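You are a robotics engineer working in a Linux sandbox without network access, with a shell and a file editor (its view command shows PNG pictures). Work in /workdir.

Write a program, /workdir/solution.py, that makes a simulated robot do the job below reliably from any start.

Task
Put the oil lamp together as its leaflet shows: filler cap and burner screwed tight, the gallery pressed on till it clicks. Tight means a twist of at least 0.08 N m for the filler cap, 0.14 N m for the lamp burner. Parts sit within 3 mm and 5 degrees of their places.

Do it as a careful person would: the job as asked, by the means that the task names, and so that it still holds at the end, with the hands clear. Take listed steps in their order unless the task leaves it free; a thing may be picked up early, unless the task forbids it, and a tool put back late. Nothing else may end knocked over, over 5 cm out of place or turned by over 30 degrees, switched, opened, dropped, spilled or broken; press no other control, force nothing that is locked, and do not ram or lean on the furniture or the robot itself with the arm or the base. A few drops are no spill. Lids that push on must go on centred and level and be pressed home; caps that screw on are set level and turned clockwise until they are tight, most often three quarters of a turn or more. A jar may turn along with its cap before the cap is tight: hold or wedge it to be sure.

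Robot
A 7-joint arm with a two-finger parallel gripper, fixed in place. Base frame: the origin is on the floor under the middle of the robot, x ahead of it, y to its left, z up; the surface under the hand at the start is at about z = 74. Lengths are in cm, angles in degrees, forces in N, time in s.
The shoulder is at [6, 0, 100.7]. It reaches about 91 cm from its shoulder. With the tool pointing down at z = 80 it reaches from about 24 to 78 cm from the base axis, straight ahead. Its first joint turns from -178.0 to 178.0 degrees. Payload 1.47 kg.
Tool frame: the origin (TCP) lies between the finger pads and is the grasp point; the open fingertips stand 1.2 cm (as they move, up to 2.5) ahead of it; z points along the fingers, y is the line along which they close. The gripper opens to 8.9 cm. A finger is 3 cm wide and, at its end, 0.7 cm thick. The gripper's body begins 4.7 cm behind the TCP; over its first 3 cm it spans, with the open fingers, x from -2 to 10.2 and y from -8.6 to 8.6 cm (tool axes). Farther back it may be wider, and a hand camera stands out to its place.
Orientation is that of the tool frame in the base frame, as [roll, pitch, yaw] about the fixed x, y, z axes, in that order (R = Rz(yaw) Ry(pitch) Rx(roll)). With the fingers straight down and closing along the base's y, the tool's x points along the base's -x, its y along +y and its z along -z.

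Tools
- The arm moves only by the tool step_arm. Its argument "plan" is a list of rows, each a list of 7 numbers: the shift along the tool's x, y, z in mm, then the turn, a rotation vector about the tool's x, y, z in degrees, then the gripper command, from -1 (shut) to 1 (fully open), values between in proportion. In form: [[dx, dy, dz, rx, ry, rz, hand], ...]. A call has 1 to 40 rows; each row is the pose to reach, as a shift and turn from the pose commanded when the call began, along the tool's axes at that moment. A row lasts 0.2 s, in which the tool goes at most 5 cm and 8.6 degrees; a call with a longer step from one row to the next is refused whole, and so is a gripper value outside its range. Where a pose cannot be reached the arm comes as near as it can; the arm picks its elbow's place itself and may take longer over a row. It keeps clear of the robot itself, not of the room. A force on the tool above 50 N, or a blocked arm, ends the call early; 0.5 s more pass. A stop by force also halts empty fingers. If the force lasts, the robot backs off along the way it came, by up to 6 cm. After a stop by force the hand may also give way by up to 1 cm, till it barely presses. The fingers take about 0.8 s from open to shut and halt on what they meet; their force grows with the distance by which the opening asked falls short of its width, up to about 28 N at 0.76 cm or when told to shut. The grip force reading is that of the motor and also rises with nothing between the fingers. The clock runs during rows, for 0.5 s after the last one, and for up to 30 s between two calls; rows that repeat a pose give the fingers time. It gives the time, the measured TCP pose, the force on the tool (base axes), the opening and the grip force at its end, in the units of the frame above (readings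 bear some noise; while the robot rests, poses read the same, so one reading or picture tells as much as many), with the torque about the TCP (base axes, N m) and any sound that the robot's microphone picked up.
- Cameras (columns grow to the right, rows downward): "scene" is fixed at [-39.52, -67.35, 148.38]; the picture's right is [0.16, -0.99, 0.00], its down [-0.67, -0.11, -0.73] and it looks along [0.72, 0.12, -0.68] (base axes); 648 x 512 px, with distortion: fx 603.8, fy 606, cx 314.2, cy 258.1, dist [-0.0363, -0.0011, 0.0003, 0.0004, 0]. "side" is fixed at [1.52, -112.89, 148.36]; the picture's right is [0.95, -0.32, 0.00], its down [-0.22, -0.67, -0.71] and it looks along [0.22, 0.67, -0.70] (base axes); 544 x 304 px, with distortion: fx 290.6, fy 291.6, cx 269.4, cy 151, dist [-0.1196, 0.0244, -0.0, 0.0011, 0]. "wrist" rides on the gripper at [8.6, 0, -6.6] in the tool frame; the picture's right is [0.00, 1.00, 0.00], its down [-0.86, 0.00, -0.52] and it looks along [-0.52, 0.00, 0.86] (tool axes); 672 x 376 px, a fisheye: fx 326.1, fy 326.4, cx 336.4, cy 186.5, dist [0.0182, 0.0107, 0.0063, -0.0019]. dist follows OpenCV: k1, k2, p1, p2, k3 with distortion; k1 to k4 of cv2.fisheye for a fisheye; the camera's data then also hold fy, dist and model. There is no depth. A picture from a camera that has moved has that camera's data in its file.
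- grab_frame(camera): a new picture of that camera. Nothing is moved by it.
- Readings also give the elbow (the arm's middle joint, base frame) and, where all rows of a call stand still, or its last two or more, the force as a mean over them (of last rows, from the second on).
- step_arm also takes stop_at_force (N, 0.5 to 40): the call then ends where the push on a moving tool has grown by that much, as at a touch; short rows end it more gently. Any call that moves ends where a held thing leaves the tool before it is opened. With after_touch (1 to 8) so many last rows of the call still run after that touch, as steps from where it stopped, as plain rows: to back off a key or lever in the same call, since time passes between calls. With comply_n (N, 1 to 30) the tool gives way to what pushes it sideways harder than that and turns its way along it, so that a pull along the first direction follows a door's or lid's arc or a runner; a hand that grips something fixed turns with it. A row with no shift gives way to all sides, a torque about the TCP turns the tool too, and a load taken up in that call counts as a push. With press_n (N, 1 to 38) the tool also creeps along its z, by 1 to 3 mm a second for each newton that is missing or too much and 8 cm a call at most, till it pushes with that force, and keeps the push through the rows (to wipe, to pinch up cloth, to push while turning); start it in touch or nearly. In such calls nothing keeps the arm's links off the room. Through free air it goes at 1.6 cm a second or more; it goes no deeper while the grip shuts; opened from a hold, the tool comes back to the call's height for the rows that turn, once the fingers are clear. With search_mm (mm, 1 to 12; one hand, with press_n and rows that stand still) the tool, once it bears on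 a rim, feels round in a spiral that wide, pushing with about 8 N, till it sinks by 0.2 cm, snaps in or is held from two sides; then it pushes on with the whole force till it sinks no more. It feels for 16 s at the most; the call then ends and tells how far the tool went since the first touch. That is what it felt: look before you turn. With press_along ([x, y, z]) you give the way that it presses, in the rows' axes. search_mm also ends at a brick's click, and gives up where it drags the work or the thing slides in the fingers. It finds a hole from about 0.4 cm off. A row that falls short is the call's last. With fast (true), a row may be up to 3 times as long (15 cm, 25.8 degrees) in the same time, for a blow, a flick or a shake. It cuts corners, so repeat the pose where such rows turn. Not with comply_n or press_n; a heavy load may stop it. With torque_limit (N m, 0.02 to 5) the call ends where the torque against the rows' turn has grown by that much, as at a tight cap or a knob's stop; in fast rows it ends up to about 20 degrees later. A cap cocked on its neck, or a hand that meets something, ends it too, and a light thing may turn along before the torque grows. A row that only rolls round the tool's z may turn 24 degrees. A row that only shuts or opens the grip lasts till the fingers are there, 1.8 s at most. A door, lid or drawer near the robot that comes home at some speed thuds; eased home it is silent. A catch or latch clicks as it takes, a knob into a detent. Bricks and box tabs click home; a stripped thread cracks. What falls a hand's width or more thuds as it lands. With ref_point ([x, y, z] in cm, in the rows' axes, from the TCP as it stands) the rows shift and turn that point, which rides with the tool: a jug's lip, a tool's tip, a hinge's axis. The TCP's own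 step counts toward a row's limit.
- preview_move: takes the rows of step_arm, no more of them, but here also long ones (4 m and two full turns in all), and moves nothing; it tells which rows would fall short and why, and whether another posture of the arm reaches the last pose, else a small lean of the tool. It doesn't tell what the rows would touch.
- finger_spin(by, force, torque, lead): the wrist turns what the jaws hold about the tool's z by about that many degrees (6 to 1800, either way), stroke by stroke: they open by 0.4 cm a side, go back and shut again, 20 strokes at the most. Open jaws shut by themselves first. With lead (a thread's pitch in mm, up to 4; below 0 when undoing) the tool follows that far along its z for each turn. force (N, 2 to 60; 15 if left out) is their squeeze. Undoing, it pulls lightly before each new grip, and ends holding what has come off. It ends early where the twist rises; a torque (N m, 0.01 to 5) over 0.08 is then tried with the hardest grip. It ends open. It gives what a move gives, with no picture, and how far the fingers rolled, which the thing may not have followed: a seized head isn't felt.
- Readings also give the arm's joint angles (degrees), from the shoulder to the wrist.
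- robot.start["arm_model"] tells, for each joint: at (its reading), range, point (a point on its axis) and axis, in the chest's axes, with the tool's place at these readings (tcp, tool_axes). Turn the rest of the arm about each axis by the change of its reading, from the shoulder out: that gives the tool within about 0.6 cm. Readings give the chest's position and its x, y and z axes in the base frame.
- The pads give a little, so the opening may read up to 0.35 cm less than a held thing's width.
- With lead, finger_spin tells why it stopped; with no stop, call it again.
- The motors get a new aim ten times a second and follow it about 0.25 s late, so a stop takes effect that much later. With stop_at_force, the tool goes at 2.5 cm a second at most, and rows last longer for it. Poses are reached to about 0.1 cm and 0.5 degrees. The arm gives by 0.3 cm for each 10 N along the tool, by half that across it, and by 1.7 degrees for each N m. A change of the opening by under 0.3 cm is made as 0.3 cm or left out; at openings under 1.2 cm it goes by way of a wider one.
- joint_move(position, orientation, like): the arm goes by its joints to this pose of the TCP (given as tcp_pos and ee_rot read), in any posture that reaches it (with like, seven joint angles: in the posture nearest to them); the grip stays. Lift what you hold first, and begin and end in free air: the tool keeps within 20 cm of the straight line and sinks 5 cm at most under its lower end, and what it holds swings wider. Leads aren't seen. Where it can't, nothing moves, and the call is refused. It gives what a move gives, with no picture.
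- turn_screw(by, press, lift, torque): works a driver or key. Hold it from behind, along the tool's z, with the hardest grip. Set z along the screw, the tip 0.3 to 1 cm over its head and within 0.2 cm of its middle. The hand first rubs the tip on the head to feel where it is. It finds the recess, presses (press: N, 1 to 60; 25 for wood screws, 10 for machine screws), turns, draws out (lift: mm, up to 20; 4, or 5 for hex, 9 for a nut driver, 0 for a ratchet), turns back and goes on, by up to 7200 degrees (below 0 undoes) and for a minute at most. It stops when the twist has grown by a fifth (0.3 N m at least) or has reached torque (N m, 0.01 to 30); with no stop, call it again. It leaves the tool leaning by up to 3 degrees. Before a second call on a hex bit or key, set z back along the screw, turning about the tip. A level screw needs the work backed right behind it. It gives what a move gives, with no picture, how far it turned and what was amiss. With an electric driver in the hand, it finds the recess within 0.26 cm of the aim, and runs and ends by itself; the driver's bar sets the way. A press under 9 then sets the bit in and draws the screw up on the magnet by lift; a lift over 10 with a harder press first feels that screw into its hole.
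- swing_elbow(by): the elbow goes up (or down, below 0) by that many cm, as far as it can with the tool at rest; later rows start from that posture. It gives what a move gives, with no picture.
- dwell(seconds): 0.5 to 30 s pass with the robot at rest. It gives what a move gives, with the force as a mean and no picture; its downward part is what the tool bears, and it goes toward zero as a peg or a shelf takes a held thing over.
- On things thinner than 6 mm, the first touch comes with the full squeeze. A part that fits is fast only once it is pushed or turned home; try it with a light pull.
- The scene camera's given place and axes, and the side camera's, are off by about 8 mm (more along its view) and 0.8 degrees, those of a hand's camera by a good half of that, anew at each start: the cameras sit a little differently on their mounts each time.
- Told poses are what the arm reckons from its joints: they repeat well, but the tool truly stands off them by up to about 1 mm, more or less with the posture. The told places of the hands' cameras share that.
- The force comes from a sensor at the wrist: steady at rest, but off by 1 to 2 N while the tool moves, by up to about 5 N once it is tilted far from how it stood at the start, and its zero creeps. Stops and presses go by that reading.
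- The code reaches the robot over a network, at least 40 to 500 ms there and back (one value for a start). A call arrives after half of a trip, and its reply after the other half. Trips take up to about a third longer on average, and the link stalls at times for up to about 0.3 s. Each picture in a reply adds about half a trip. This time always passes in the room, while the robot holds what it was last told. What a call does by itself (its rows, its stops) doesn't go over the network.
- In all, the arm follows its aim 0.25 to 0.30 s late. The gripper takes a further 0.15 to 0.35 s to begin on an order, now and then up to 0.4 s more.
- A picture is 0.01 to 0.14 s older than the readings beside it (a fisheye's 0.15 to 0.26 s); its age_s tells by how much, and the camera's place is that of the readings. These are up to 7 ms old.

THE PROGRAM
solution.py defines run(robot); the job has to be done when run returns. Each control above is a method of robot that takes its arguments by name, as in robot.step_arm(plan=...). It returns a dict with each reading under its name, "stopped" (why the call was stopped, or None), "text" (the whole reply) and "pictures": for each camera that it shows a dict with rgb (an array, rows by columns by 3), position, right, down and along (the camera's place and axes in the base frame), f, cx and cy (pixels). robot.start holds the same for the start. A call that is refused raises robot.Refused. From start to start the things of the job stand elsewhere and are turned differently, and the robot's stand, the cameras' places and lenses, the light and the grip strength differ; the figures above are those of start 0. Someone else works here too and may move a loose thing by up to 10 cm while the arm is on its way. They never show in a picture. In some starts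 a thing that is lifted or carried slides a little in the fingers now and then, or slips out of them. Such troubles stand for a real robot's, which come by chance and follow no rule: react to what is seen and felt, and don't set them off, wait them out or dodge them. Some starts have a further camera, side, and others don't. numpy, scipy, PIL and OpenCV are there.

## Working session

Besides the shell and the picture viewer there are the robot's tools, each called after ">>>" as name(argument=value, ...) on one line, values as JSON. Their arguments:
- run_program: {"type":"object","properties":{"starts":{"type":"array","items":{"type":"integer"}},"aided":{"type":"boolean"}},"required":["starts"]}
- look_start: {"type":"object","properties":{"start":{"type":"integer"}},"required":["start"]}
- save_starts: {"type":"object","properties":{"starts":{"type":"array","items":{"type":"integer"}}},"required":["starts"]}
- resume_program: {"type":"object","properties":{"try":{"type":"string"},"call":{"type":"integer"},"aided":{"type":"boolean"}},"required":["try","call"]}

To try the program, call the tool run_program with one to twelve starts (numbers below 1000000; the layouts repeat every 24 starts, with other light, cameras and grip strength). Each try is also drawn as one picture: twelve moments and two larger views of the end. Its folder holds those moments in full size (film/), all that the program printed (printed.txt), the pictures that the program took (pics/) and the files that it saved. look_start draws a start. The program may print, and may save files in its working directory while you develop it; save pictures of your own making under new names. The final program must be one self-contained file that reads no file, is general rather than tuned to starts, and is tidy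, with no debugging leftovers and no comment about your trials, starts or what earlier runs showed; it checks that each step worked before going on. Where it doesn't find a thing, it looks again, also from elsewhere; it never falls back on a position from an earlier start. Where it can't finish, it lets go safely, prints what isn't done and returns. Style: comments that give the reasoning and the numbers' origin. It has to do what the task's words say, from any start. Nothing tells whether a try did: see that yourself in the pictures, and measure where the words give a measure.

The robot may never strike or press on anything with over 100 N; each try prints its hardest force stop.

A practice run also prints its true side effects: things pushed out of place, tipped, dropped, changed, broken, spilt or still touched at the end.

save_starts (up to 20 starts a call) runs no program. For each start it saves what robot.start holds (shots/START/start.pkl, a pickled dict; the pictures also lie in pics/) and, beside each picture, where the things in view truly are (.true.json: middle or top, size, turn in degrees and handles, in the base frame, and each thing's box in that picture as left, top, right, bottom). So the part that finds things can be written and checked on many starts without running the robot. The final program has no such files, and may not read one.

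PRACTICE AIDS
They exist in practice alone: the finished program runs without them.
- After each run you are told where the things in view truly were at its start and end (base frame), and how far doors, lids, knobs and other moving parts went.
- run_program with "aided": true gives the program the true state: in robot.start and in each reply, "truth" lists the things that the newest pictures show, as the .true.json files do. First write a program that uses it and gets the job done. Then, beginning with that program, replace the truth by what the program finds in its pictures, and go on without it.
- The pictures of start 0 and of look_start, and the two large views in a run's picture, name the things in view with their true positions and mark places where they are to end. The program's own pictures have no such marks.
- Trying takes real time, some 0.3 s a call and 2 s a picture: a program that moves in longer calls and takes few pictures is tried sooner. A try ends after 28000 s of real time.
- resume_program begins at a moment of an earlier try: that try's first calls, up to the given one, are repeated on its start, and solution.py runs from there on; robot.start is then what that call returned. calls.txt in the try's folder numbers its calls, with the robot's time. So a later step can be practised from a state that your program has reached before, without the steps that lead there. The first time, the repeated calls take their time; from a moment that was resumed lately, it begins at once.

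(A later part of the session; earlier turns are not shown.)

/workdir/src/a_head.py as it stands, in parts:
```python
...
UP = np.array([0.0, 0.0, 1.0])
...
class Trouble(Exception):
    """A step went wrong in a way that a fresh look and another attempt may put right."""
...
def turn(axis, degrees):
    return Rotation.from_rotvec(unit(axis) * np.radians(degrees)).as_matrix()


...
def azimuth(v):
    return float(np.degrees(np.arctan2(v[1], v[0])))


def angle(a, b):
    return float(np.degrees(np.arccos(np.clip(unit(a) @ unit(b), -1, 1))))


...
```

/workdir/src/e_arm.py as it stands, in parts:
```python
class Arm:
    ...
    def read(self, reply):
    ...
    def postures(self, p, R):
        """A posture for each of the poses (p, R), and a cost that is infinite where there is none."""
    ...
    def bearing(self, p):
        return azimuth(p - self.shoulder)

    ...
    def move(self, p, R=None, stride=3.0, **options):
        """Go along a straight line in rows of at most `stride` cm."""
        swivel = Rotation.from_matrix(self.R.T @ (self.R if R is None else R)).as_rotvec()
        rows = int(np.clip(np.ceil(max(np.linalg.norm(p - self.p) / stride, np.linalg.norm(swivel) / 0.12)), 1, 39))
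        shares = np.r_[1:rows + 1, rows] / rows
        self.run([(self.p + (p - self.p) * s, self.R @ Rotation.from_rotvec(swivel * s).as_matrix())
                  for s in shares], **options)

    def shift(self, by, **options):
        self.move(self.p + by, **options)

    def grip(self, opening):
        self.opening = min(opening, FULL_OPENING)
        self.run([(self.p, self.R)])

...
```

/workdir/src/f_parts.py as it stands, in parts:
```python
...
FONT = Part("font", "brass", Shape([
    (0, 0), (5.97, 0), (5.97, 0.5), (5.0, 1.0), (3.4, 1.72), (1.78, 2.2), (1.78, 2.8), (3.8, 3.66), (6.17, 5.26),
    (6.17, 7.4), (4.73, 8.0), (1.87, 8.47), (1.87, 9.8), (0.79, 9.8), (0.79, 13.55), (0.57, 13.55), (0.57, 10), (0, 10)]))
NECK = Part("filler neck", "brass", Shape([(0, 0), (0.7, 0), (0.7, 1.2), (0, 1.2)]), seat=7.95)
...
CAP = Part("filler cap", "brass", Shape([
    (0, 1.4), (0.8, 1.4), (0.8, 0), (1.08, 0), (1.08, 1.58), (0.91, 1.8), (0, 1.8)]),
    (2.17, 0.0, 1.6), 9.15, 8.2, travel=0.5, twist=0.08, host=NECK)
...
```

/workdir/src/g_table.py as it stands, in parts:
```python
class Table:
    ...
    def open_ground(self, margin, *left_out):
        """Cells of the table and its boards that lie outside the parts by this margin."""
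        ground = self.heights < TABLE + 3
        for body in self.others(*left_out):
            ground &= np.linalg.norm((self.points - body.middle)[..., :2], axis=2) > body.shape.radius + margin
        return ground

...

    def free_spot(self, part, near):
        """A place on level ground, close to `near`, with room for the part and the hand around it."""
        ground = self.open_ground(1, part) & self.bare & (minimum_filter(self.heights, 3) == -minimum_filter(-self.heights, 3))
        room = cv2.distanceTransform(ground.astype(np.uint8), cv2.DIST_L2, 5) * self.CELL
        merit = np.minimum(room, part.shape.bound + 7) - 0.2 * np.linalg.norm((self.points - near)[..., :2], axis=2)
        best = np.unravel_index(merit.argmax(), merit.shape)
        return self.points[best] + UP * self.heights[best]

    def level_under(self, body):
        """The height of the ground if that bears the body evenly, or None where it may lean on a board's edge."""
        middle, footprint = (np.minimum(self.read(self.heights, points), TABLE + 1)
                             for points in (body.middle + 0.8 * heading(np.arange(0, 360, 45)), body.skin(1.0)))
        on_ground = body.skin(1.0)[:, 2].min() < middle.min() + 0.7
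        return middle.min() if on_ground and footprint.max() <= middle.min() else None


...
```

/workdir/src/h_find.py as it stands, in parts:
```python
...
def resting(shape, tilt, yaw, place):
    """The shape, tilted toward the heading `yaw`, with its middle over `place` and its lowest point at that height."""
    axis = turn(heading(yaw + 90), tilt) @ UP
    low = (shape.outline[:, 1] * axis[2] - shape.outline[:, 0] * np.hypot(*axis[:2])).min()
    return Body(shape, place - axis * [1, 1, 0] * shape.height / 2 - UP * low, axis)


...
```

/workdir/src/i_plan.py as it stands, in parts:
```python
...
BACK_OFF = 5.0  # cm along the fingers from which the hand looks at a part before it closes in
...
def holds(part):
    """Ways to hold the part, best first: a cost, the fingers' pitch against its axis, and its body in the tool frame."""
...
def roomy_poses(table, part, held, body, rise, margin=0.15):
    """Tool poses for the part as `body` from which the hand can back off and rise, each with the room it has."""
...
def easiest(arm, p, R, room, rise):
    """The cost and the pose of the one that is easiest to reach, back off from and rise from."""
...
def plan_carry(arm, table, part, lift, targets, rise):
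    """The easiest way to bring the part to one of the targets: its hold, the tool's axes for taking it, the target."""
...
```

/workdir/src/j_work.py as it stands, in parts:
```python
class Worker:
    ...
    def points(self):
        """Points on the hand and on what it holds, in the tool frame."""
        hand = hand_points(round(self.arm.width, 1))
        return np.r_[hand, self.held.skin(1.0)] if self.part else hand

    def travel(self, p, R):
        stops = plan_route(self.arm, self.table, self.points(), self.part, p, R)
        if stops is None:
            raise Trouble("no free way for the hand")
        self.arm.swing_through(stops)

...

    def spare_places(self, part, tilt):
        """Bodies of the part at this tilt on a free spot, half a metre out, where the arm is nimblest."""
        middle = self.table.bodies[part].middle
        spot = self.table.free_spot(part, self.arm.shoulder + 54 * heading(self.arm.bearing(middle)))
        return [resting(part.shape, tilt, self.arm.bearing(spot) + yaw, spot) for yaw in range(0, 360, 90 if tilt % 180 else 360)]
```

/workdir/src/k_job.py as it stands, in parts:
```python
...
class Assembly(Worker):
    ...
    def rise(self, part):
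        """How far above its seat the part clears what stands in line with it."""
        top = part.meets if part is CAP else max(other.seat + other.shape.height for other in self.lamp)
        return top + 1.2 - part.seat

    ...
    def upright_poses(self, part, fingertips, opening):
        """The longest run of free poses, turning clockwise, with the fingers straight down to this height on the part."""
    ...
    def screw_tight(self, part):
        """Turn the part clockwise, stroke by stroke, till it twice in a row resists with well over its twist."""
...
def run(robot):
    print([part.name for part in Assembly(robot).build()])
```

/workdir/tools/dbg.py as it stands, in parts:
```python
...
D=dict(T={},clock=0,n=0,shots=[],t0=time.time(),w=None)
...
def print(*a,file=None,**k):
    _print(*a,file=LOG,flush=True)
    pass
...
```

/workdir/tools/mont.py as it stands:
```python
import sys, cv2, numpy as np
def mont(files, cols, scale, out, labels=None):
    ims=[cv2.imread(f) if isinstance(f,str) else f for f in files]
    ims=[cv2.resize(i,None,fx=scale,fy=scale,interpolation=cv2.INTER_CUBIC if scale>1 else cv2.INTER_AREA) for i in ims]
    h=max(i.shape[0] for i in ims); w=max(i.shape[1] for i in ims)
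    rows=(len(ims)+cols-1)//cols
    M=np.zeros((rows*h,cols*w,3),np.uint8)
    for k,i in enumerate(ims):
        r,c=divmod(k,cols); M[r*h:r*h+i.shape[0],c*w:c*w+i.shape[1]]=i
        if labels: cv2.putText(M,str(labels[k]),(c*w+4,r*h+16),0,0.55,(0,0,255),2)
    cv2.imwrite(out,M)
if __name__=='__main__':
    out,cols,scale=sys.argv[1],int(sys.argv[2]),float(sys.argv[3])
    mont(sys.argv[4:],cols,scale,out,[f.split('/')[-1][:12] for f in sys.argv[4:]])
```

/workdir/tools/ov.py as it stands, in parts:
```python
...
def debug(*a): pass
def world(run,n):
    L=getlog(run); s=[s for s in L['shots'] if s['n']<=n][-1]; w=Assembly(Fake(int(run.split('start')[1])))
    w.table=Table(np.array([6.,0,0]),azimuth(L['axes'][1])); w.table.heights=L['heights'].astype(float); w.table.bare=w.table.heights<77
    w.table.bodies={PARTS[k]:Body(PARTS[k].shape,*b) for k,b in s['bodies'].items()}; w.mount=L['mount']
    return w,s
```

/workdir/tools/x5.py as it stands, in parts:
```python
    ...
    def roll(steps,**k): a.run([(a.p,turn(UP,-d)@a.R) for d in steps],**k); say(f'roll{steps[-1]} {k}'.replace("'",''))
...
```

```bash
cd /workdir; cat src/k_job.py; cat tools/dbg.py; cat tools/lg.sh; cat tools/ov.py; cat tools/t2.py; cat tools/x5.py; cat tools/build.py
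```

```text
# Where to try next, in mm along and across the camera's line of sight, when a part lands on a rim.
NUDGES = (0, 0), (0, 0), (0.9, 0), (-0.9, 0), (0, 0.9), (0, -0.9), (1.8, 0), (-1.8, 0)
ATTEMPTS = 2


class Assembly(Worker):
    """Builds the lamp up on its font."""

    def __init__(self, robot):
        super().__init__(robot)
        self.lamp = [FONT, NECK]  # what is together so far
        self.surveys = 0

    def seat(self, part, above=0.0):
        """The part's body at its place on the lamp, in line with what it goes on."""
        font, host = self.table.bodies[FONT], self.table.bodies[part.host]
        return Body(part.shape, np.r_[host.at(part.meets - part.host.seat)[:2], font.base[2] + part.seat + above])

    def rise(self, part):
        """How far above its seat the part clears what stands in line with it."""
        top = part.meets if part is CAP else max(other.seat + other.shape.height for other in self.lamp)
        return top + 1.2 - part.seat

    def shift_lamp(self, shift):
        for part in self.lamp:
            self.table.bodies[part] = self.table.bodies[part].moved(np.eye(3), shift)

    def find_lamp(self):
        """Find the font in the survey, then fit it and the camera's mount to pictures from all sides of it."""
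        table, font = self.table, detect_font(self.views, self.table)
        if font is None:
            raise Trouble("the font isn't to be seen")
        if self.mount is None:
            self.mount, (table.bodies[FONT],) = calibrate(np.zeros(6), [font], self.views, (12, 8, 5, 3), False)
            table.map_ground(self.views)
            self.look_around(font.at(9), 29, 4)
            self.mount, (font,) = calibrate(self.mount, [table.bodies[FONT]], self.views, (12, 8, 5, 3), False)
            self.mount, (font,) = calibrate(self.mount, [font], self.views, (5, 3, 2, 2), True)
            table.bodies[FONT] = Body(FONT.shape, np.r_[font.base[:2], TABLE])
        else:
            font = fit([font], self.views, (), (1, 1, 0.001, 0.01, 0.01))[0]
            self.shift_lamp(font.base - table.bodies[FONT].base)
            self.look_around(font.at(12), 29, 3)
        if CAP not in self.lamp:
            table.bodies[NECK] = detect_neck(table.bodies[FONT], self.views)
        debug("font", FONT, table.bodies[FONT], support(table.bodies[FONT], self.views), azimuth(table.bodies[NECK].base - table.bodies[FONT].base), support(table.bodies[NECK], best_views(self.views, font.at(15), (), 6), [font]), self.mount)

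    def take_stock(self):
        """Survey the table afresh, and find the lamp and all loose parts."""
        self.views = []
        self.survey((0, 4.5, -4.5)[self.surveys % 3])
        self.surveys += 1
        self.find_lamp()
        table, loose = self.table, [part for part in LARGEST_FIRST if part not in self.lamp]
        known = {part: table.bodies.pop(part) for part in loose if part in table.bodies}
        for part, body in known.items():
            score, body = refine(part, body, self.views, table)
            if score > 1.5 * part.faint:
                table.bodies[part] = body
        for part in without(loose, *table.bodies):
            score, body = max(detect(part, self.views, table), self.detect_on_lamp(part, known), key=first)
            debug("detect", part, body, score)
            if score > part.faint:
                table.bodies[part] = body

    def detect_on_lamp(self, part, known):
        if part is not LEAFLET_ORDER[len(self.lamp) - 2] or part not in known:
            return 0.0, None
        levels = np.arange(part.seat, part.meets + 0.3, 0.3)
        return search(part, [self.seat(part).base], 0.6, {0, 10, 20, 30}, self.views, self.table, levels)

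    def inspect(self, part):
        """Settle from close by how a part lies that doesn't plainly stand."""
        body = self.table.bodies[part]
        if body.tilt > 0.5 or not self.table.level_under(body):
            views = self.look_around(body.middle, 17 + 1.5 * part.shape.bound, 3) + self.views
            found = search(part, [body.middle], 0.9, {14, 28, *part.shape.rests}, views, self.table)
            score, body = max(refine(part, body, views, self.table, (5, 3, 2, 2)), found, key=first)
            debug("inspect", part, body, score)
            if score < part.faint:
                raise Trouble("it is no longer where it was seen")
            self.table.bodies[part] = body

    def fetch(self, part):
        """Get the part into the fingers so that it can be put on; if need be, set it down and take it anew."""
        arm, table = self.arm, self.table
        for _ in range(4):
            self.inspect(part)
            body, seat = table.bodies[part], self.seat(part, part.travel)
            on_lamp = np.linalg.norm((body.base - seat.base)[:2]) < 2
            lift = seat.base[2] + self.rise(part) - body.base[2] if on_lamp else LIFT
            plan = plan_carry(arm, table, part, lift, [seat], self.rise(part) - part.travel)
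            direct = plan is not None
            # A squat part may be let go 15 degrees short of how it is to rest, which keeps the pads' corners off the table.
            short = 15 if body.tilt > 60 and part.shape.radius > part.shape.height / 2 else 0
            for tilt in sorted(part.shape.rests):
                if plan is None and (tilt == 0 or tilt < body.tilt - 45):
                    plan = plan_carry(arm, table, part, lift, self.spare_places(part, tilt + short), 2.0)
            if plan is None:
                raise Trouble("the hand can't get at it")
            held, R, target = plan
            debug("plan", part, None, direct, azimuth(held.axis[[2, 0]] * [-1, 1]), held.base, angle(R[:, 2], -UP))
            self.take(part, held, R, lift)
            if direct:
                return
            self.set_down(target)
        raise Trouble("it doesn't come to lie so that it can be put on")

    def sight_lamp(self, view, part, others):
        """Fit the lamp, and then the part's host, to a close picture: what the part is measured against."""
        table, level = self.table, (0.001, 0.01, 0.01)
        lamp = [table.bodies[member] for member in self.lamp if member is not CAP and (member is not NECK or part is CAP)]
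        font = slide(lamp[0], grid(0.5, view, lamp[0].middle), [view], lamp[1:] + others)[1]
        font = fit([body.moved(np.eye(3), font.base - lamp[0].base) for body in lamp], [view], others, (0.3, 0.3, *level))[0]
        debug("sight", FONT, font, support(font, [view], lamp[1:] + others), font.base - lamp[0].base)
        self.shift_lamp(font.base - lamp[0].base)
        host = table.bodies[part.host]
        table.bodies[part.host] = fit([host], [view], table.others(part, part.host) + others, (0.06, 0.06, *level), reaches=(3, 2, 2))[0]
        debug("host", part.host, table.bodies[part.host], support(table.bodies[part.host], [view], table.others(part, part.host) + others), table.bodies[part.host].base - host.base)

    def line_up(self, part, above, nudge=(0, 0)):
        """Measure the held part against the lamp in one picture, so that the camera's errors cancel, and set it over its seat."""
        view = self.look()
        self.check_held(view)
        self.sight_lamp(view, part, [self.carried])
        along = heading(azimuth(self.carried.base - view.eye))
        aside = (nudge[0] * along + nudge[1] * np.cross(UP, along)) / 10
        p, R = nearest_pose(self.held, self.seat(part, above).moved(np.eye(3), aside), self.arm.R)
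        if p[2] < self.arm.p[2] - 0.5:
            self.arm.move(np.r_[p[:2], self.arm.p[2]], R)
        self.arm.move(p, R, stride=0.5, stop_at_force=4)

    def put_on(self, part):
        """Lower the held part onto the lamp as far as it goes by its weight."""
        arm, rim = self.arm, part.meets - part.seat
        self.carry_over(self.seat(part, part.travel), self.rise(part) - part.travel)
        self.line_up(part, rim + 0.6)
        for nudge in NUDGES:
            self.line_up(part, rim + 0.4, nudge)
            short = self.lower(self.seat(part, part.travel))
            debug("lower", part, self.carried, short, arm.force, arm.stopped[:30])
            if 0.25 < short < rim - part.travel - 0.4:
                # It is in, but rubs: let the hand give way sideways.
                arm.run([(arm.p, arm.R)] * int(6 + 10 * short), press_n=4, comply_n=1, press_along=(arm.R.T @ -UP).tolist())
                short = self.carried.base[2] - self.seat(part, part.travel).base[2]
                debug("ease", part, self.carried, short, arm.force, arm.stopped[:30])
            if short < max(0.25, rim - part.travel - 0.4):
                return self.release(part)
            arm.shift(UP * 0.8)
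        raise Trouble("it doesn't go onto its place")

    def upright_poses(self, part, fingertips, opening):
        """The longest run of free poses, turning clockwise, with the fingers straight down to this height on the part."""
        body = self.table.bodies[part] = self.seat(part, part.travel)
        p = body.at(fingertips + fingertip(opening))
        R = np.array([aim(self.arm.bearing(p) + yaw, 0) for yaw in range(120, -121, -5)])
        free = self.table.clearance(placed(hand_points(opening), p, R), part) > 0.2
        runs = np.split(np.arange(len(R)), np.flatnonzero(~free))
        run = max((run[free[run]] for run in runs), key=len)
        if len(run) < 6:
            raise Trouble("the hand has no room over it")
        return p, R[run]

    def screw_tight(self, part):
        """Turn the part clockwise, stroke by stroke, till it twice in a row resists with well over its twist."""
        arm, opening = self.arm, part.grip[0] + 0.8
        # The fingertips stay clear of what is under the wall they take, or they would turn it back.
        p, R = self.upright_poses(part, part.grip[1] + 0.3, opening)
        self.travel(p + UP * BACK_OFF, R[0])
        arm.grip(opening)
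        arm.move(p + UP * 0.8 * BACK_OFF, R[0])
        arm.move(p, R[0], stride=0.5, stop_at_force=5)
        stops, turned = 0, 0
        while stops < 2 and turned < 2200:
            arm.grip(0)
            if abs(arm.width - part.grip[0]) > 0.2:
                break
            # The last try is slower, and presses the font down so that it doesn't turn along.
            arm.run([(arm.p, axes) for axes in (R[:12] if stops else R[::4])],
                    torque_limit=1.45 * part.twist, comply_n=2, press_n=10 if stops else 3)
            stroke = (azimuth(R[0].T @ arm.R[:, 0]) + 30) % 360 - 30
            stops = stops + 1 if abs(arm.twist) > 1.15 * part.twist or "torque" in arm.stopped else 0
            turned += max(stroke, 30)
            debug("stroke", part, None, stroke, arm.twist, arm.p - p, arm.force, arm.stopped[:50], arm.heard)
            arm.grip(opening)
            p = np.r_[(p + arm.p)[:2] / 2, p[2]]
            if stops < 2:
                arm.run([(p, axes) for axes in [arm.R, *R[:int(stroke / 5) + 1][::-4], R[0], R[0]]])
        self.table.bodies[part] = self.seat(part)
        arm.shift(UP * BACK_OFF, stride=1.0)
        if stops < 2:
            raise Trouble("it doesn't get tight")

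    def press_home(self, part):
        """Press on the part's rim with both fingertips, ever harder, till it clicks."""
        arm, opening = self.arm, 3.3
        p, R = self.upright_poses(part, part.shape.height, opening)
        R = max(R, key=lambda axes: np.trace(axes.T @ arm.R))
        self.travel(p + UP * 3, R)
        arm.grip(opening)
        arm.move(p + UP * 2, R)
        arm.move(p - UP, R, stride=0.3, stop_at_force=4)
        clicked = False
        for force in 10, 16, 22, 27, 31, 35, 38:
            if not clicked:
                arm.run([(arm.p, arm.R)] * 6, press_n=force, comply_n=2)
                clicked = "snap" in arm.heard or "click" in arm.heard
                debug("press", part, None, force, arm.p - p, arm.force, arm.stopped[:60], arm.heard)
        arm.shift(UP * BACK_OFF, stride=1.0)
        self.table.bodies[part] = self.seat(part)
        if not clicked:
            raise Trouble("it doesn't click")

    def sits(self, part, above):
        """Whether a picture from where the hand stands shows the part that far above its seat."""
        view, others = self.look(), self.table.others(part)
        self.sight_lamp(view, part, [self.seat(part, above)])
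        seat = self.seat(part, above)
        body = slide(seat, np.arange(-0.3, 1.5, 0.08)[:, None] * UP, [view], others)[1]
        body = fit([body], [view], others, (0.05, 0.05, 0.3, 1, 1), reaches=(3, 2, 2))[0]
        score = likeness(part, body, [view], others)
        debug("sits", part, body, score, body.base - seat.base, body.tilt)
        return True

    def add(self, part):
        """One step of the leaflet, from wherever the part now is."""
        if part not in self.table.bodies:
            raise Trouble("it isn't to be seen")
        body, seat = self.table.bodies[part], self.seat(part, part.travel / 2)
        if np.linalg.norm(body.base - seat.base) > 0.25 + part.travel / 2 or body.tilt > 4:
            self.fetch(part)
            self.put_on(part)
            self.sits(part, part.travel)
        if part.travel:
            self.screw_tight(part) if part.twist else self.press_home(part)
            self.sits(part, 0)
        self.table.bodies[part] = self.seat(part)
        self.lamp.append(part)

    def build(self):
        """Do the steps in order, each with a few attempts; returns the parts that are left undone."""
        for k, part in enumerate(LEAFLET_ORDER):
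            for attempt in range(ATTEMPTS):
                try:
                    if attempt:
                        self.free_hand()
                    if attempt or not k:
                        self.take_stock()
                    self.add(part)
                    break
                except (Trouble, self.arm.robot.Refused) as trouble:
                    print(f"{part.name}: {trouble}")
            else:
                return LEAFLET_ORDER[k:]
        return ()


def run(robot):
    print([part.name for part in Assembly(robot).build()])
import pickle,time,traceback
np.set_printoptions(precision=2,suppress=True,linewidth=200)
KEY={FONT:'lamp font',CAP:'filler cap',WICK:'tube wick',BURNER:'lamp burner',RING:'shade ring',GALLERY:'chimney gallery',SPREADER:'flame spreader',CHIMNEY:'lamp chimney',SHADE:'lamp shade',COVER:'dust cover'}
D=dict(T={},clock=0,n=0,shots=[],t0=time.time(),w=None)
LOG=open('log.txt','w'); _print=print
def print(*a,file=None,**k):
    _print(*a,file=LOG,flush=True)
    pass
def debug(tag,part,body,*more):
    t=D['T'].get(KEY.get(part)); s=f"{D['n']:3d} {D['clock']:4.0f}s {tag} {part.name.split()[-1] if part else ''}"
    if body is not None:
        s+=f" e{(body.middle-t['centre'])} tilt {body.tilt:.0f}/{t['tilt']}" if t else f" at{body.middle} tilt {body.tilt:.0f}"
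    if tag=='font' and t: s+=f" yaw {t['yaw']}"
    print(s,*[f'{m:.2f}' if isinstance(m,(float,np.floating)) else m for m in more],file=LOG,flush=True)
    if body is not None and D['shots']: D['shots'][-1]['marks'].append((tag,part.name,body.base,body.axis))
class Spy:
    def __init__(s,robot): s.r=robot; s.start=robot.start; s.Refused=robot.Refused; s.note(robot.start)
    def note(s,d):
        D['T'].update({t['name']:t for t in d.get('truth') or []}); D['clock']=d.get('clock',D['clock'])
        if d.get('heard'): print('      heard',d['heard'])
    def __getattr__(s,name):
        def call(**k):
            d=getattr(s.r,name)(**k); D['n']+=1; s.note(d)
            if name=='grab_frame':
                a=D['w'].arm; D['shots'].append(dict(n=D['n'],pic=d['pictures'][k['camera']],p=a.p,R=a.R,w=a.width,truth={t['name']:t for t in d.get('truth') or []},marks=[],bodies={p.name:(b.base,b.axis) for p,b in D['w'].table.bodies.items()}))
            if name=='joint_move' and (np.abs(np.array(d['joint angles'])-k['like']).max()>15 or d['stopped']): print('      jm',np.array(k['like']),np.array(d['joint angles']),d['stopped'])
            if name=='step_arm' and d['stopped'] and 'stop_at_force' not in k and 'torque_limit' not in k: print('      stopped',D['n'],d['stopped'][:150])
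            return d
        return call
_init=Worker.__init__
def init(s,robot): D['w']=s; _init(s,robot)
Worker.__init__=init
_run=run
def run(robot):
    try: _run(Spy(robot))
    except Exception: print(traceback.format_exc()[-700:])
    pickle.dump(dict(shots=D['shots'],mount=D['w'].mount,heights=D['w'].table.heights.astype(np.float16),corner=D['w'].table.corner,axes=D['w'].table.axes),open('log.pkl','wb'))
    print('END',D['n'],'calls',len(D['shots']),'pics',round(time.time()-D['t0']),'s real',round(time.process_time()),'cpu')
#!/bin/bash
# lg.sh run [from-call] [to-call] : the log without routine lines
awk -v a=${2:-0} -v b=${3:-9999} '{ if ($1+0>0) n=$1+0; if (n>=a && n<=b) print }' /workdir/runs/$1/log.txt | grep -v -E "${X:-detect|sight|host}" | sed -E 's/ +/ /g; s/stopped in row ([0-9]+): the/r\1/; s/\[ /[/g; s/ \]/]/g' | cut -c1-${W:-150}
# usage: ov.py run:call[:half] ...   overlay of the fitted bodies on the program's pictures
exec(open('/workdir/tools/dev.py').read())
PARTS={p.name:p for p in (FONT,NECK,*LEAFLET_ORDER)}
def getlog(run,cache={}):
    if run not in cache: cache[run]=pickle.load(open(glob.glob(f'/workdir/runs/{run}/log.pkl')[0],'rb'))
    return cache[run]
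if __name__=='__main__' and sys.argv[0].endswith('ov.py'):
  ims=[]; N=int(os.environ.get('N',420))
  for a in sys.argv[1:]:
    run,n,*half=a.split(':'); L=getlog(run); s=[s for s in L['shots'] if s['n']<=int(n)][-1]; v=mkview(s,L['mount'])
    B={k:Body(PARTS[k].shape,*b) for k,b in s['bodies'].items()}
    for tag,k,b,ax in s['marks'][::-1]: B[k]=Body(PARTS[k].shape,b,ax)
    if half and half[0]=='f': 
        im=s['pic']['rgb'][:,:,::-1].copy()
        for b in B.values():
            for x,y in v.outline(b,without(B.values(),b))[1]: im[int(round(y)),int(round(x))]=(255,0,255)
        ims.append(im); continue
    m=[x for x in s['marks'] if x[0] not in('sight','host')][0]; c=B[m[1]]
    ims.append(crop(v,list(B.values()),c.middle-c.axis*c.shape.height*0.3,float(half[0]) if half else 1.6*c.shape.bound+0.5,n=N,draw=not os.environ.get('RAW')))
    print(a,'cam heading',round(azimuth(s['R'][:,0])),'tilt',round(angle(s['R'][:,2],-UP)))
  mont(ims,int(os.environ.get('C',3)),1,'/workdir/v/a.png')
def scene(run,n0,n1):
    L=getlog(run); S=[s for s in L['shots'] if n0<=s['n']<=n1]; V=[mkview(s,L['mount']) for s in S]
    C=Table(np.array([6.,0,0]),azimuth(L['axes'][1])); C.heights=L['heights'].astype(float); T={}
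    for s in S: T.update(s['truth'])
    return L,S,V,C,T
class Fake:
    def __init__(s,n): s.start=pickle.load(open(f'/workdir/shots/{n%24}/start.pkl','rb'))
def debug(*a): pass
def world(run,n):
    L=getlog(run); s=[s for s in L['shots'] if s['n']<=n][-1]; w=Assembly(Fake(int(run.split('start')[1])))
    w.table=Table(np.array([6.,0,0]),azimuth(L['axes'][1])); w.table.heights=L['heights'].astype(float); w.table.bare=w.table.heights<77
    w.table.bodies={PARTS[k]:Body(PARTS[k].shape,*b) for k,b in s['bodies'].items()}; w.mount=L['mount']
    return w,s
exec(open('/workdir/tools/ov.py').read())
for run,n,tilt,to in [('023_start0',98,90,15),('023_start21',46,180,105)]:
    w,s=world(run,n); C=w.table; b=C.bodies[CAP]; b=C.bodies[CAP]=resting(CAP.shape,tilt,azimuth(b.axis),np.r_[b.middle[:2],74])
    print(b.middle,b.axis); TT=w.spare_places(CAP,to); cnt=Counter()
    for cost,pitch,held in holds(CAP):
        tk=roomy_poses(C,CAP,held,b,4)
        if len(tk[0]):
            pu=[roomy_poses(C,CAP,held,t,2) for t in TT]
            if any(len(x[0]) for x in pu) and cnt[pitch]<2:
                cnt[pitch]+=1; print(pitch,round(cost,2),len(tk[0]),round(easiest(w.arm,*tk,4)[0],1),[(len(x[0]),round(float(easiest(w.arm,*x,2)[0]),1)) for x in pu])
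import pickle
np.set_printoptions(precision=2,suppress=True,linewidth=170)
def debug(*a): pass
def mkarm(robot,n):
    st=robot.start; robot.start=pickle.load(open(f'/workdir/shots/{n}/start.pkl','rb')); a=Arm(robot); robot.start=st; a.read(st); return a
def run(robot):
    a=mkarm(robot,1); rd=a.read; last={}
    def read(d): last.update(d); rd(d)
    a.read=read
    def say(t):
        T={x['name']:x for x in last.get('truth') or []}
        print(t,round(azimuth(a.R[:,0]),1),a.p,a.force,'Mz',a.twist,'w',a.width,[T[k]['yaw'] for k in ('filler cap','lamp font') if k in T],a.stopped[:40],a.heard)
    p0,R0=a.p,a.R
    def roll(steps,**k): a.run([(a.p,turn(UP,-d)@a.R) for d in steps],**k); say(f'roll{steps[-1]} {k}'.replace("'",''))
    def regrip(off=0):
        a.grip(2.97); a.move(p0,turn(UP,-off)@R0); a.grip(0); say('grip')
    regrip()
    for k in range(3): roll([4,8,8],torque_limit=0.116)
    regrip(); roll([0,20,40,60],torque_limit=0.116,comply_n=2,press_n=3)
    regrip(); roll([0,20,40,60],torque_limit=0.116)
    regrip(8); roll([0,20,40,60],torque_limit=0.116)
    regrip(16); roll([0,20,40,60],torque_limit=0.116,press_n=3)
    regrip(); roll([0,5,10,15,20,25,30],torque_limit=0.116,press_n=10)
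    regrip(); roll([5,10,15,20,25,30],torque_limit=0.116,comply_n=2)
    regrip(8)
    for k in range(6): roll([1.5,1.5])
import glob,sys
s=''.join(open(f).read() for f in sorted(glob.glob('/workdir/src/[a-y]_*.py')))
for f in sys.argv[1:]: s+='\n'+open(f).read()
open('/workdir/solution.py','w').write(s)
compile(s,'solution.py','exec')
```

View /workdir/start0/pics/000_scene.png

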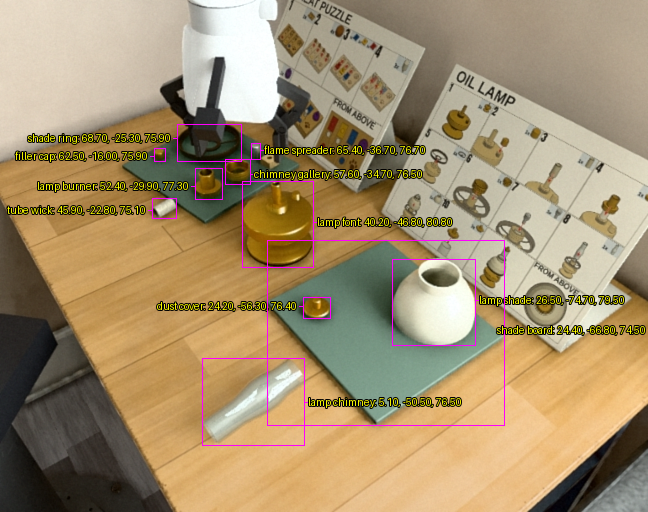

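```bash
cd /workdir; cat tools/dev.py; cat tools/lay.py
```

```text
import sys,pickle,glob,json,os,time
sys.path.insert(0,'/workdir/tools')
from mont import mont
for f in sorted(glob.glob('/workdir/src/[a-y]_*.py')): exec(compile(open(f).read(),f,'exec'))
np.set_printoptions(precision=3,suppress=True,linewidth=170)
def crop(view,bodies,c,half,n=400,others=(),draw=True):
    d=unit(c-view.eye); r=unit(np.cross(d,UP)); up=np.cross(r,d)
    u,v=np.meshgrid(np.linspace(-half,half,n),np.linspace(half,-half,n))
    im=cv2.remap(view.image[:,:,::-1].copy(),view.project(c+u[...,None]*r+v[...,None]*up).astype(np.float32),None,cv2.INTER_CUBIC)
    im=np.clip(im*min(2.0,120/im.mean()),0,255).astype(np.uint8)
    for b in bodies if draw else []:
        P,_,_=view.outline(b,[o for o in list(bodies)+list(others) if o is not b],gap=2.5); con=np.ones(len(P))
        q=P-view.eye; q=view.eye+q*(np.linalg.norm(c-view.eye)/(q@d))[:,None]-c
        for x,y,k in zip((q@r+half)/2/half*(n-1),(half-q@up)/2/half*(n-1),con): cv2.circle(im,(int(round(x)),int(round(y))),1,(255,0,255) if k else (255,255,0),-1)
    return im
def load(run):
    d=pickle.load(open(f'/workdir/runs/{run}/survey.pkl','rb')); d['T']={n.split()[-1] if 'board' not in n and 'leaflet' not in n else n:t for n,t in d['truth'].items()}; return d
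def mkview(s,mount=np.zeros(6)):
    v=View(s['pic'],mount)
    v.add_fingers(s['p'],s['R'],s['w'])
    return v
RUNS=sorted(os.path.basename(os.path.dirname(f)) for f in glob.glob('/workdir/runs/02[01]_*/survey.pkl'))
import json,glob,numpy as np
for s in range(24):
    T={}
    for f in glob.glob(f'shots/{s}/pics/*.true.json')+glob.glob(f'shots/{s+24}/pics/*.true.json'):
        d=json.load(open(f))
        for t in (d if isinstance(d,list) else d.get('things',d)): T[t['name']]=t
    o=f'{s:2d} '
    for n in ['lamp font','filler cap','tube wick','lamp burner','shade ring','chimney gallery','flame spreader','lamp chimney','lamp shade','dust cover']:
        t=T.get(n)
        if not t: o+=f'{n.split()[-1][:3]} --  '; continue
        c=np.array(t['centre']); r=np.hypot(c[0]-6,c[1]); b=np.degrees(np.arctan2(c[1],c[0]-6))
        o+=f"{n.split()[-1][:3]} {r:.0f}@{b:.0f}"+(f"/t{t['tilt']:.0f}" if t['tilt']>1 else '')+(f"/n{(t['yaw']-b+180)%360-180:.0f}" if n=='lamp font' else '')+' '
    print(o)
```

```bash
cd /workdir; python3 - <<'E'
import re
def sub(f,a,b):
    s=open(f).read(); assert s.count(a)==1,(f,a[:40],s.count(a)); open(f,'w').write(s.replace(a,b))
sub('src/e_arm.py','''    def grip(self, opening):''','''    def roll(self, degrees, **options):
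        """Turn about the fingers, clockwise as the hand sees it, by under half a turn."""
        rows = int(np.ceil(abs(degrees) / 15))
        self.run([(self.p, self.R @ turn(UP, degrees * row / rows)) for row in [*range(1, rows + 1), rows]], **options)

    def grip(self, opening):''')
s=open('src/k_job.py').read()
a=s.index('    def screw_tight'); b=s.index('    def press_home')
s=s[:a]+'''    def screw_tight(self, part):
        """Turn the part clockwise, stroke by stroke, till it resists, then inch it tight."""
        arm, opening = self.arm, part.grip[0] + 0.8
        # The fingertips stay clear of what is under the wall they take, or they would turn it back.
        p, R = self.upright_poses(part, part.grip[1] + 0.3, opening)
        R = R[max(len(R) - 35, 0) // 2:][:35]
        stroke = 5 * (len(R) - 1)
        self.travel(p + UP * BACK_OFF, R[0])
        arm.grip(opening)
        arm.move(p + UP * 0.8 * BACK_OFF, R[0])
        arm.move(p, R[0], stride=0.5, stop_at_force=5)
        snug, twist = False, 0.0
        for _ in range(1800 // stroke):
            idle = arm.twist
            arm.grip(0)
            if abs(arm.width - part.grip[0]) > 0.2:
                break
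            if snug:
                # A stop by torque backs the hand off and so loosens the thread again: the last degrees are
                # turned in small steps, pressing the font down so that it doesn't turn along.
                for _ in range(min(stroke // 3, 14)):
                    if twist < TIGHT * part.twist:
                        arm.roll(3, comply_n=2, press_n=9)
                        twist = arm.twist - idle
                        debug("inch", None, None, twist, azimuth(arm.R[:, 0]), arm.force, arm.stopped[:30])
                snug = twist > 0.5 * part.twist
            else:
                arm.roll(stroke, torque_limit=1.2 * part.twist, comply_n=2, press_n=3)
                snug = "torque" in arm.stopped or arm.twist - idle > 0.5 * part.twist
            turned = (azimuth(R[0].T @ arm.R[:, 0]) + 90) % 360 - 90
            debug("stroke", part, None, turned, stroke, arm.twist - idle, arm.p - p, arm.force, arm.stopped[:50], arm.heard)
            arm.grip(opening)
            if twist >= TIGHT * part.twist:
                break
            p = np.r_[(p + arm.p)[:2] / 2, p[2]]
            arm.run([(p, axes) for axes in [arm.R, *R[:int(max(turned, 0) / 5) + 1][::-4], R[0], R[0]]])
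        self.table.bodies[part] = self.seat(part)
        arm.shift(UP * BACK_OFF, stride=1.0)
        if twist < TIGHT * part.twist:
            raise Trouble("it doesn't get tight")

'''+s[b:]
s=s.replace("ATTEMPTS = 2\n","ATTEMPTS = 2\nTIGHT = 1.5  # times the twist that the task asks for\n")
open('src/k_job.py','w').write(s)
E
grep -n "inch\|Mz\|roll" runs/024*/printed.txt | tail -8
cat > tools/t2.py <<'E'
exec(open('/workdir/tools/ov.py').read())
w,s=world('023_start21',46); C=w.table; b=C.bodies[CAP]; w.lamp=[FONT,NECK]
spot=w.spare_places(CAP,0)[0].base; be=w.arm.bearing(spot); print(spot,be,np.hypot(*(spot-w.arm.shoulder)[:2]))
seat=w.seat(CAP,CAP.travel)
def show(pl): return None if pl is None else (round(azimuth(pl[0].axis[[2,0]]*[-1,1])),round(angle(pl[1][:,2],-UP)),round((azimuth(pl[2].axis)-be)%360))
print('flip',show(plan_carry(w.arm,C,CAP,4,w.spare_places(CAP,105),2)))
print(Counter(p for _,p,_ in holds(CAP)))
for yaw in range(0,360,45):
    C.bodies[CAP]=resting(CAP.shape,90,be+yaw,spot); t=time.time()
    print(yaw,show(plan_carry(w.arm,C,CAP,4,[seat],w.rise(CAP)-CAP.travel)),show(plan_carry(w.arm,C,CAP,4,w.spare_places(CAP,15),2)),round(time.time()-t,1))
E
export OMP_NUM_THREADS=1 OPENBLAS_NUM_THREADS=1; python3 tools/t2.py
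```

```text
16:roll30 {torque_limit: 0.116, comply_n: 2} 59.2 [61.19 -6.17 85.44] [-0.6 -0.4 -0.5] Mz -0.09 w 2.18 [162.0, -163.0] stopped in row 3: the torque grew by the 
17:grip 55.7 [61.19 -6.15 85.44] [-0.5  0.  -0.1] Mz 0.01 w 2.11 [162.0, -163.0]  
18:roll1.5 {} 54.2 [61.19 -6.15 85.44] [-0.6 -0.1 -0.2] Mz 0.11 w 2.11 [160.0, -163.0]  
19:roll1.5 {} 52.8 [61.19 -6.15 85.44] [-0.3  0.1  0. ] Mz 0.11 w 2.11 [159.0, -163.0]  
20:roll1.5 {} 51.2 [61.19 -6.15 85.43] [-0.4 -0.1 -0.4] Mz 0.13 w 2.11 [157.0, -163.0]  
21:roll1.5 {} 49.9 [61.19 -6.15 85.43] [-0.6 -0.1 -0.5] Mz 0.14 w 2.11 [156.0, -163.0]  
22:roll1.5 {} 48.2 [61.18 -6.14 85.43] [-0.5  0.1 -0.7] Mz 0.15 w 2.11 [154.0, -163.0]  
23:roll1.5 {} 46.9 [61.18 -6.14 85.43] [-0.6  0.2 -0.2] Mz 0.13 w 2.11 [153.0, -163.0]  
[ 40.675 -23.116  74.   ] -33.69150827738342 41.67530397563961
flip (-120, 60, 180)
Counter({0: 42, -10: 42, 10: 42, -20: 40, 20: 40, -30: 40, 30: 40, -150: 40, 150: 40, -40: 34, 40: 34, -50: 34, 50: 34, -60: 34, 60: 34, -120: 34, 120: 34, -130: 34, 130: 34, -140: 34, 140: 34, -70: 33, 70: 33, -80: 33, 80: 33, -100: 33, 100: 33, -110: 33, 110: 33, -90: 28, 90: 28})
0 (50, 40, 34) (70, 20, 94) 4.4
45 (50, 40, 34) (-40, 50, 184) 4.0
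90 (-30, 60, 34) (-30, 60, 184) 3.5
135 (-70, 20, 34) (-40, 50, 184) 5.2
180 None None 5.8
225 (-70, 20, 34) (-40, 50, 184) 5.3
270 (-30, 60, 34) (-30, 60, 184) 3.6
315 (70, 20, 34) (-40, 50, 184) 4.9
```

```bash
cd /workdir; cat > tools/t2.py <<'E'
exec(open('/workdir/tools/ov.py').read())
w,s=world('023_start21',46); C=w.table; b=C.bodies[CAP]; w.lamp=[FONT,NECK]
spot=w.spare_places(CAP,0)[0].base; be=w.arm.bearing(spot)
seat=w.seat(CAP,CAP.travel)
b=C.bodies[CAP]=resting(CAP.shape,90,be+180,spot); cnt=Counter()
for cost,pitch,held in holds(CAP):
    tk=roomy_poses(C,CAP,held,b,4); pu=roomy_poses(C,CAP,held,seat,1.5)
    if len(tk[0]) and len(pu[0]) and cnt[pitch]<2:
        cnt[pitch]+=1; print(pitch,round(cost,2),len(tk[0]),round(easiest(w.arm,*tk,4)[0],1),len(pu[0]),round(easiest(w.arm,*pu,1.5)[0],1),w.arm.postures(tk[0][0],tk[1][0])[0].round(),w.arm.postures(tk[0][0]-5*tk[1][0][:,2],tk[1][0])[0].round())
E
export OMP_NUM_THREADS=1 OPENBLAS_NUM_THREADS=1; python3 tools/t2.py
```

```text
-30 1.28 1 inf 5 1.7 [[-34.  49.   0. 161.  -0. -87.  -0.]] [[-34.  46.   0. 170.  -0. -87.  -0.]]
-30 1.54 1 inf 8 1.1 [[-34.  49.   0. 161.  -0. -87.  -0.]] [[-34.  46.   0. 171.  -0. -87.  -0.]]
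-40 1.78 1 inf 3 1.9 [[-34.  34.  -0. 165.  -0. -69.  -0.]] [[-34.  24.   0. 173.  -0. -69.  -0.]]
-40 2.04 1 inf 7 1.2 [[-34.  35.  -0. 166.  -0. -70.  -0.]] [[-34.  25.   0. 173.  -0. -70.  -0.]]
-50 2.4 1 inf 2 2.0 [[-34.  21.  -0. 166.  -0. -47.  -0.]] [[-34.   5.  -0. 173.  -0. -40.  -0.]]
50 2.4 1 inf 5 2.7 [[ -15.   22.  -21.  166.   -8.  -48. -167.]] [[ -21.    6.  -13.  173.   -3.  -40. -167.]]
-50 2.79 1 inf 1 2.3 [[-34.  20.  -0. 166.  -0. -46.  -0.]] [[-34.   5.  -0. 173.  -0. -39.  -0.]]
50 2.79 1 inf 3 3.0 [[ -15.   22.  -21.  166.   -8.  -47. -167.]] [[ -22.    5.  -12.  173.   -2.  -39. -167.]]
-60 2.86 1 inf 2 2.5 [[-34.  12.  -0. 164.  -0. -25.  -0.]] [[-34.  -4.  -0. 170.  -0. -15.   0.]]
60 2.86 1 inf 3 3.4 [[ -17.   13.  -20.  163.  -12.  -26. -167.]] [[ -56.   -5.   19.  170.  -11.  -16. -167.]]
-60 2.91 1 inf 1 4.2 [[-34.  12.  -0. 163.  -0. -25.  -0.]] [[-34.  -4.  -0. 169.  -0. -15.   0.]]
60 2.91 1 inf 2 4.9 [[ -17.   12.  -20.  163.  -12.  -25. -167.]] [[ -56.   -5.   19.  169.  -12.  -15. -167.]]
-70 3.52 1 inf 5 2.2 [[-34.   7.   0. 158.  -0.  -6.  -0.]] [[-34.  -6.  -0. 162.   0.   5.  -0.]]
70 3.52 1 inf 5 3.2 [[ -36.    8.   -2.  158.  -17.   -5. -167.]] [[ -17.   -7.  -20.  161.  -13.    5. -167.]]
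-70 3.66 1 inf 6 1.5 [[-34.   7.   0. 159.  -0.  -6.  -0.]] [[-34.  -7.  -0. 163.   0.   4.  -0.]]
70 3.66 1 inf 8 2.5 [[ -34.    7.   -3.  158.  -17.   -6. -167.]] [[ -18.   -7.  -19.  162.  -14.    5. -167.]]
```

```bash
cd /workdir; cat > tools/ed.py <<'E'
def sub(f,a,b):
    f='/workdir/src/'+f if '/' not in f else f
    s=open(f).read(); assert s.count(a)==1,(f,a[:60],s.count(a)); open(f,'w').write(s.replace(a,b))
def between(f,a,b,new):
    f='/workdir/src/'+f; s=open(f).read(); i=s.index(a); j=s.index(b,i+1) if b else len(s); open(f,'w').write(s[:i]+new+s[j:])
E
python3 - <<'E'
import sys; sys.path.insert(0,'/workdir/tools')
from ed import *
between('g_table.py','    def free_spot','    def level_under','''    def free_spot(self, part, shoulder):
        """A place on level ground with room for the part and the hand, about 55 cm out, where the arm is nimblest."""
        ground = self.open_ground(1, part) & self.bare & (minimum_filter(self.heights, 3) == -minimum_filter(-self.heights, 3))
        room = cv2.distanceTransform(ground.astype(np.uint8), cv2.DIST_L2, 5) * self.CELL
        out, away = (np.linalg.norm((self.points - point)[..., :2], axis=2) for point in (shoulder, self.bodies[part].middle))
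        merit = np.minimum(room, part.shape.bound + 8) - 0.03 * away - (np.abs(out - 55) / 7) ** 2
        best = np.unravel_index(merit.argmax(), merit.shape)
        return self.points[best] + UP * self.heights[best]

''')
between('j_work.py','    def spare_places',None,'''    def spare_places(self, part, tilt):
        """Bodies of the part at this tilt on a free spot; lying across the arm, it can be reached from either end."""
        spot = self.table.free_spot(part, self.arm.shoulder)
        return [resting(part.shape, tilt, self.arm.bearing(spot) + yaw, spot) for yaw in ((90, -90) if tilt % 180 else (0,))]
''')
between('k_job.py','            # A squat part may','            if plan is None:\n                raise','''            # Failing that, it is set down as nearly upright as the hand can turn it, or at least in the open.
            for tilt in sorted(rest for rest in part.shape.rests if rest < body.tilt + 45):
                # A squat part may be let go 15 degrees short of how it is to rest, which keeps the pads' corners off the table.
                short = 15 if body.tilt > tilt + 45 and part.shape.radius > part.shape.height / 2 else 0
                plan = plan or plan_carry(arm, table, part, lift, self.spare_places(part, tilt + short), 2.0)
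''')
sub('k_job.py','for _ in range(4):\n            self.inspect','for _ in range(5):\n            self.inspect')
sub('k_job.py','ATTEMPTS = 2','ATTEMPTS = 3')
sub('/workdir/tools/dbg.py',"    if tag=='font' and t:","    if tag=='held' and t: s+=f\" T{(body.middle-t['centre'])@D['w'].arm.R}\"\n    if tag=='font' and t:")
E
python3 tools/build.py tools/dbg.py
```

```text
(no output)
```

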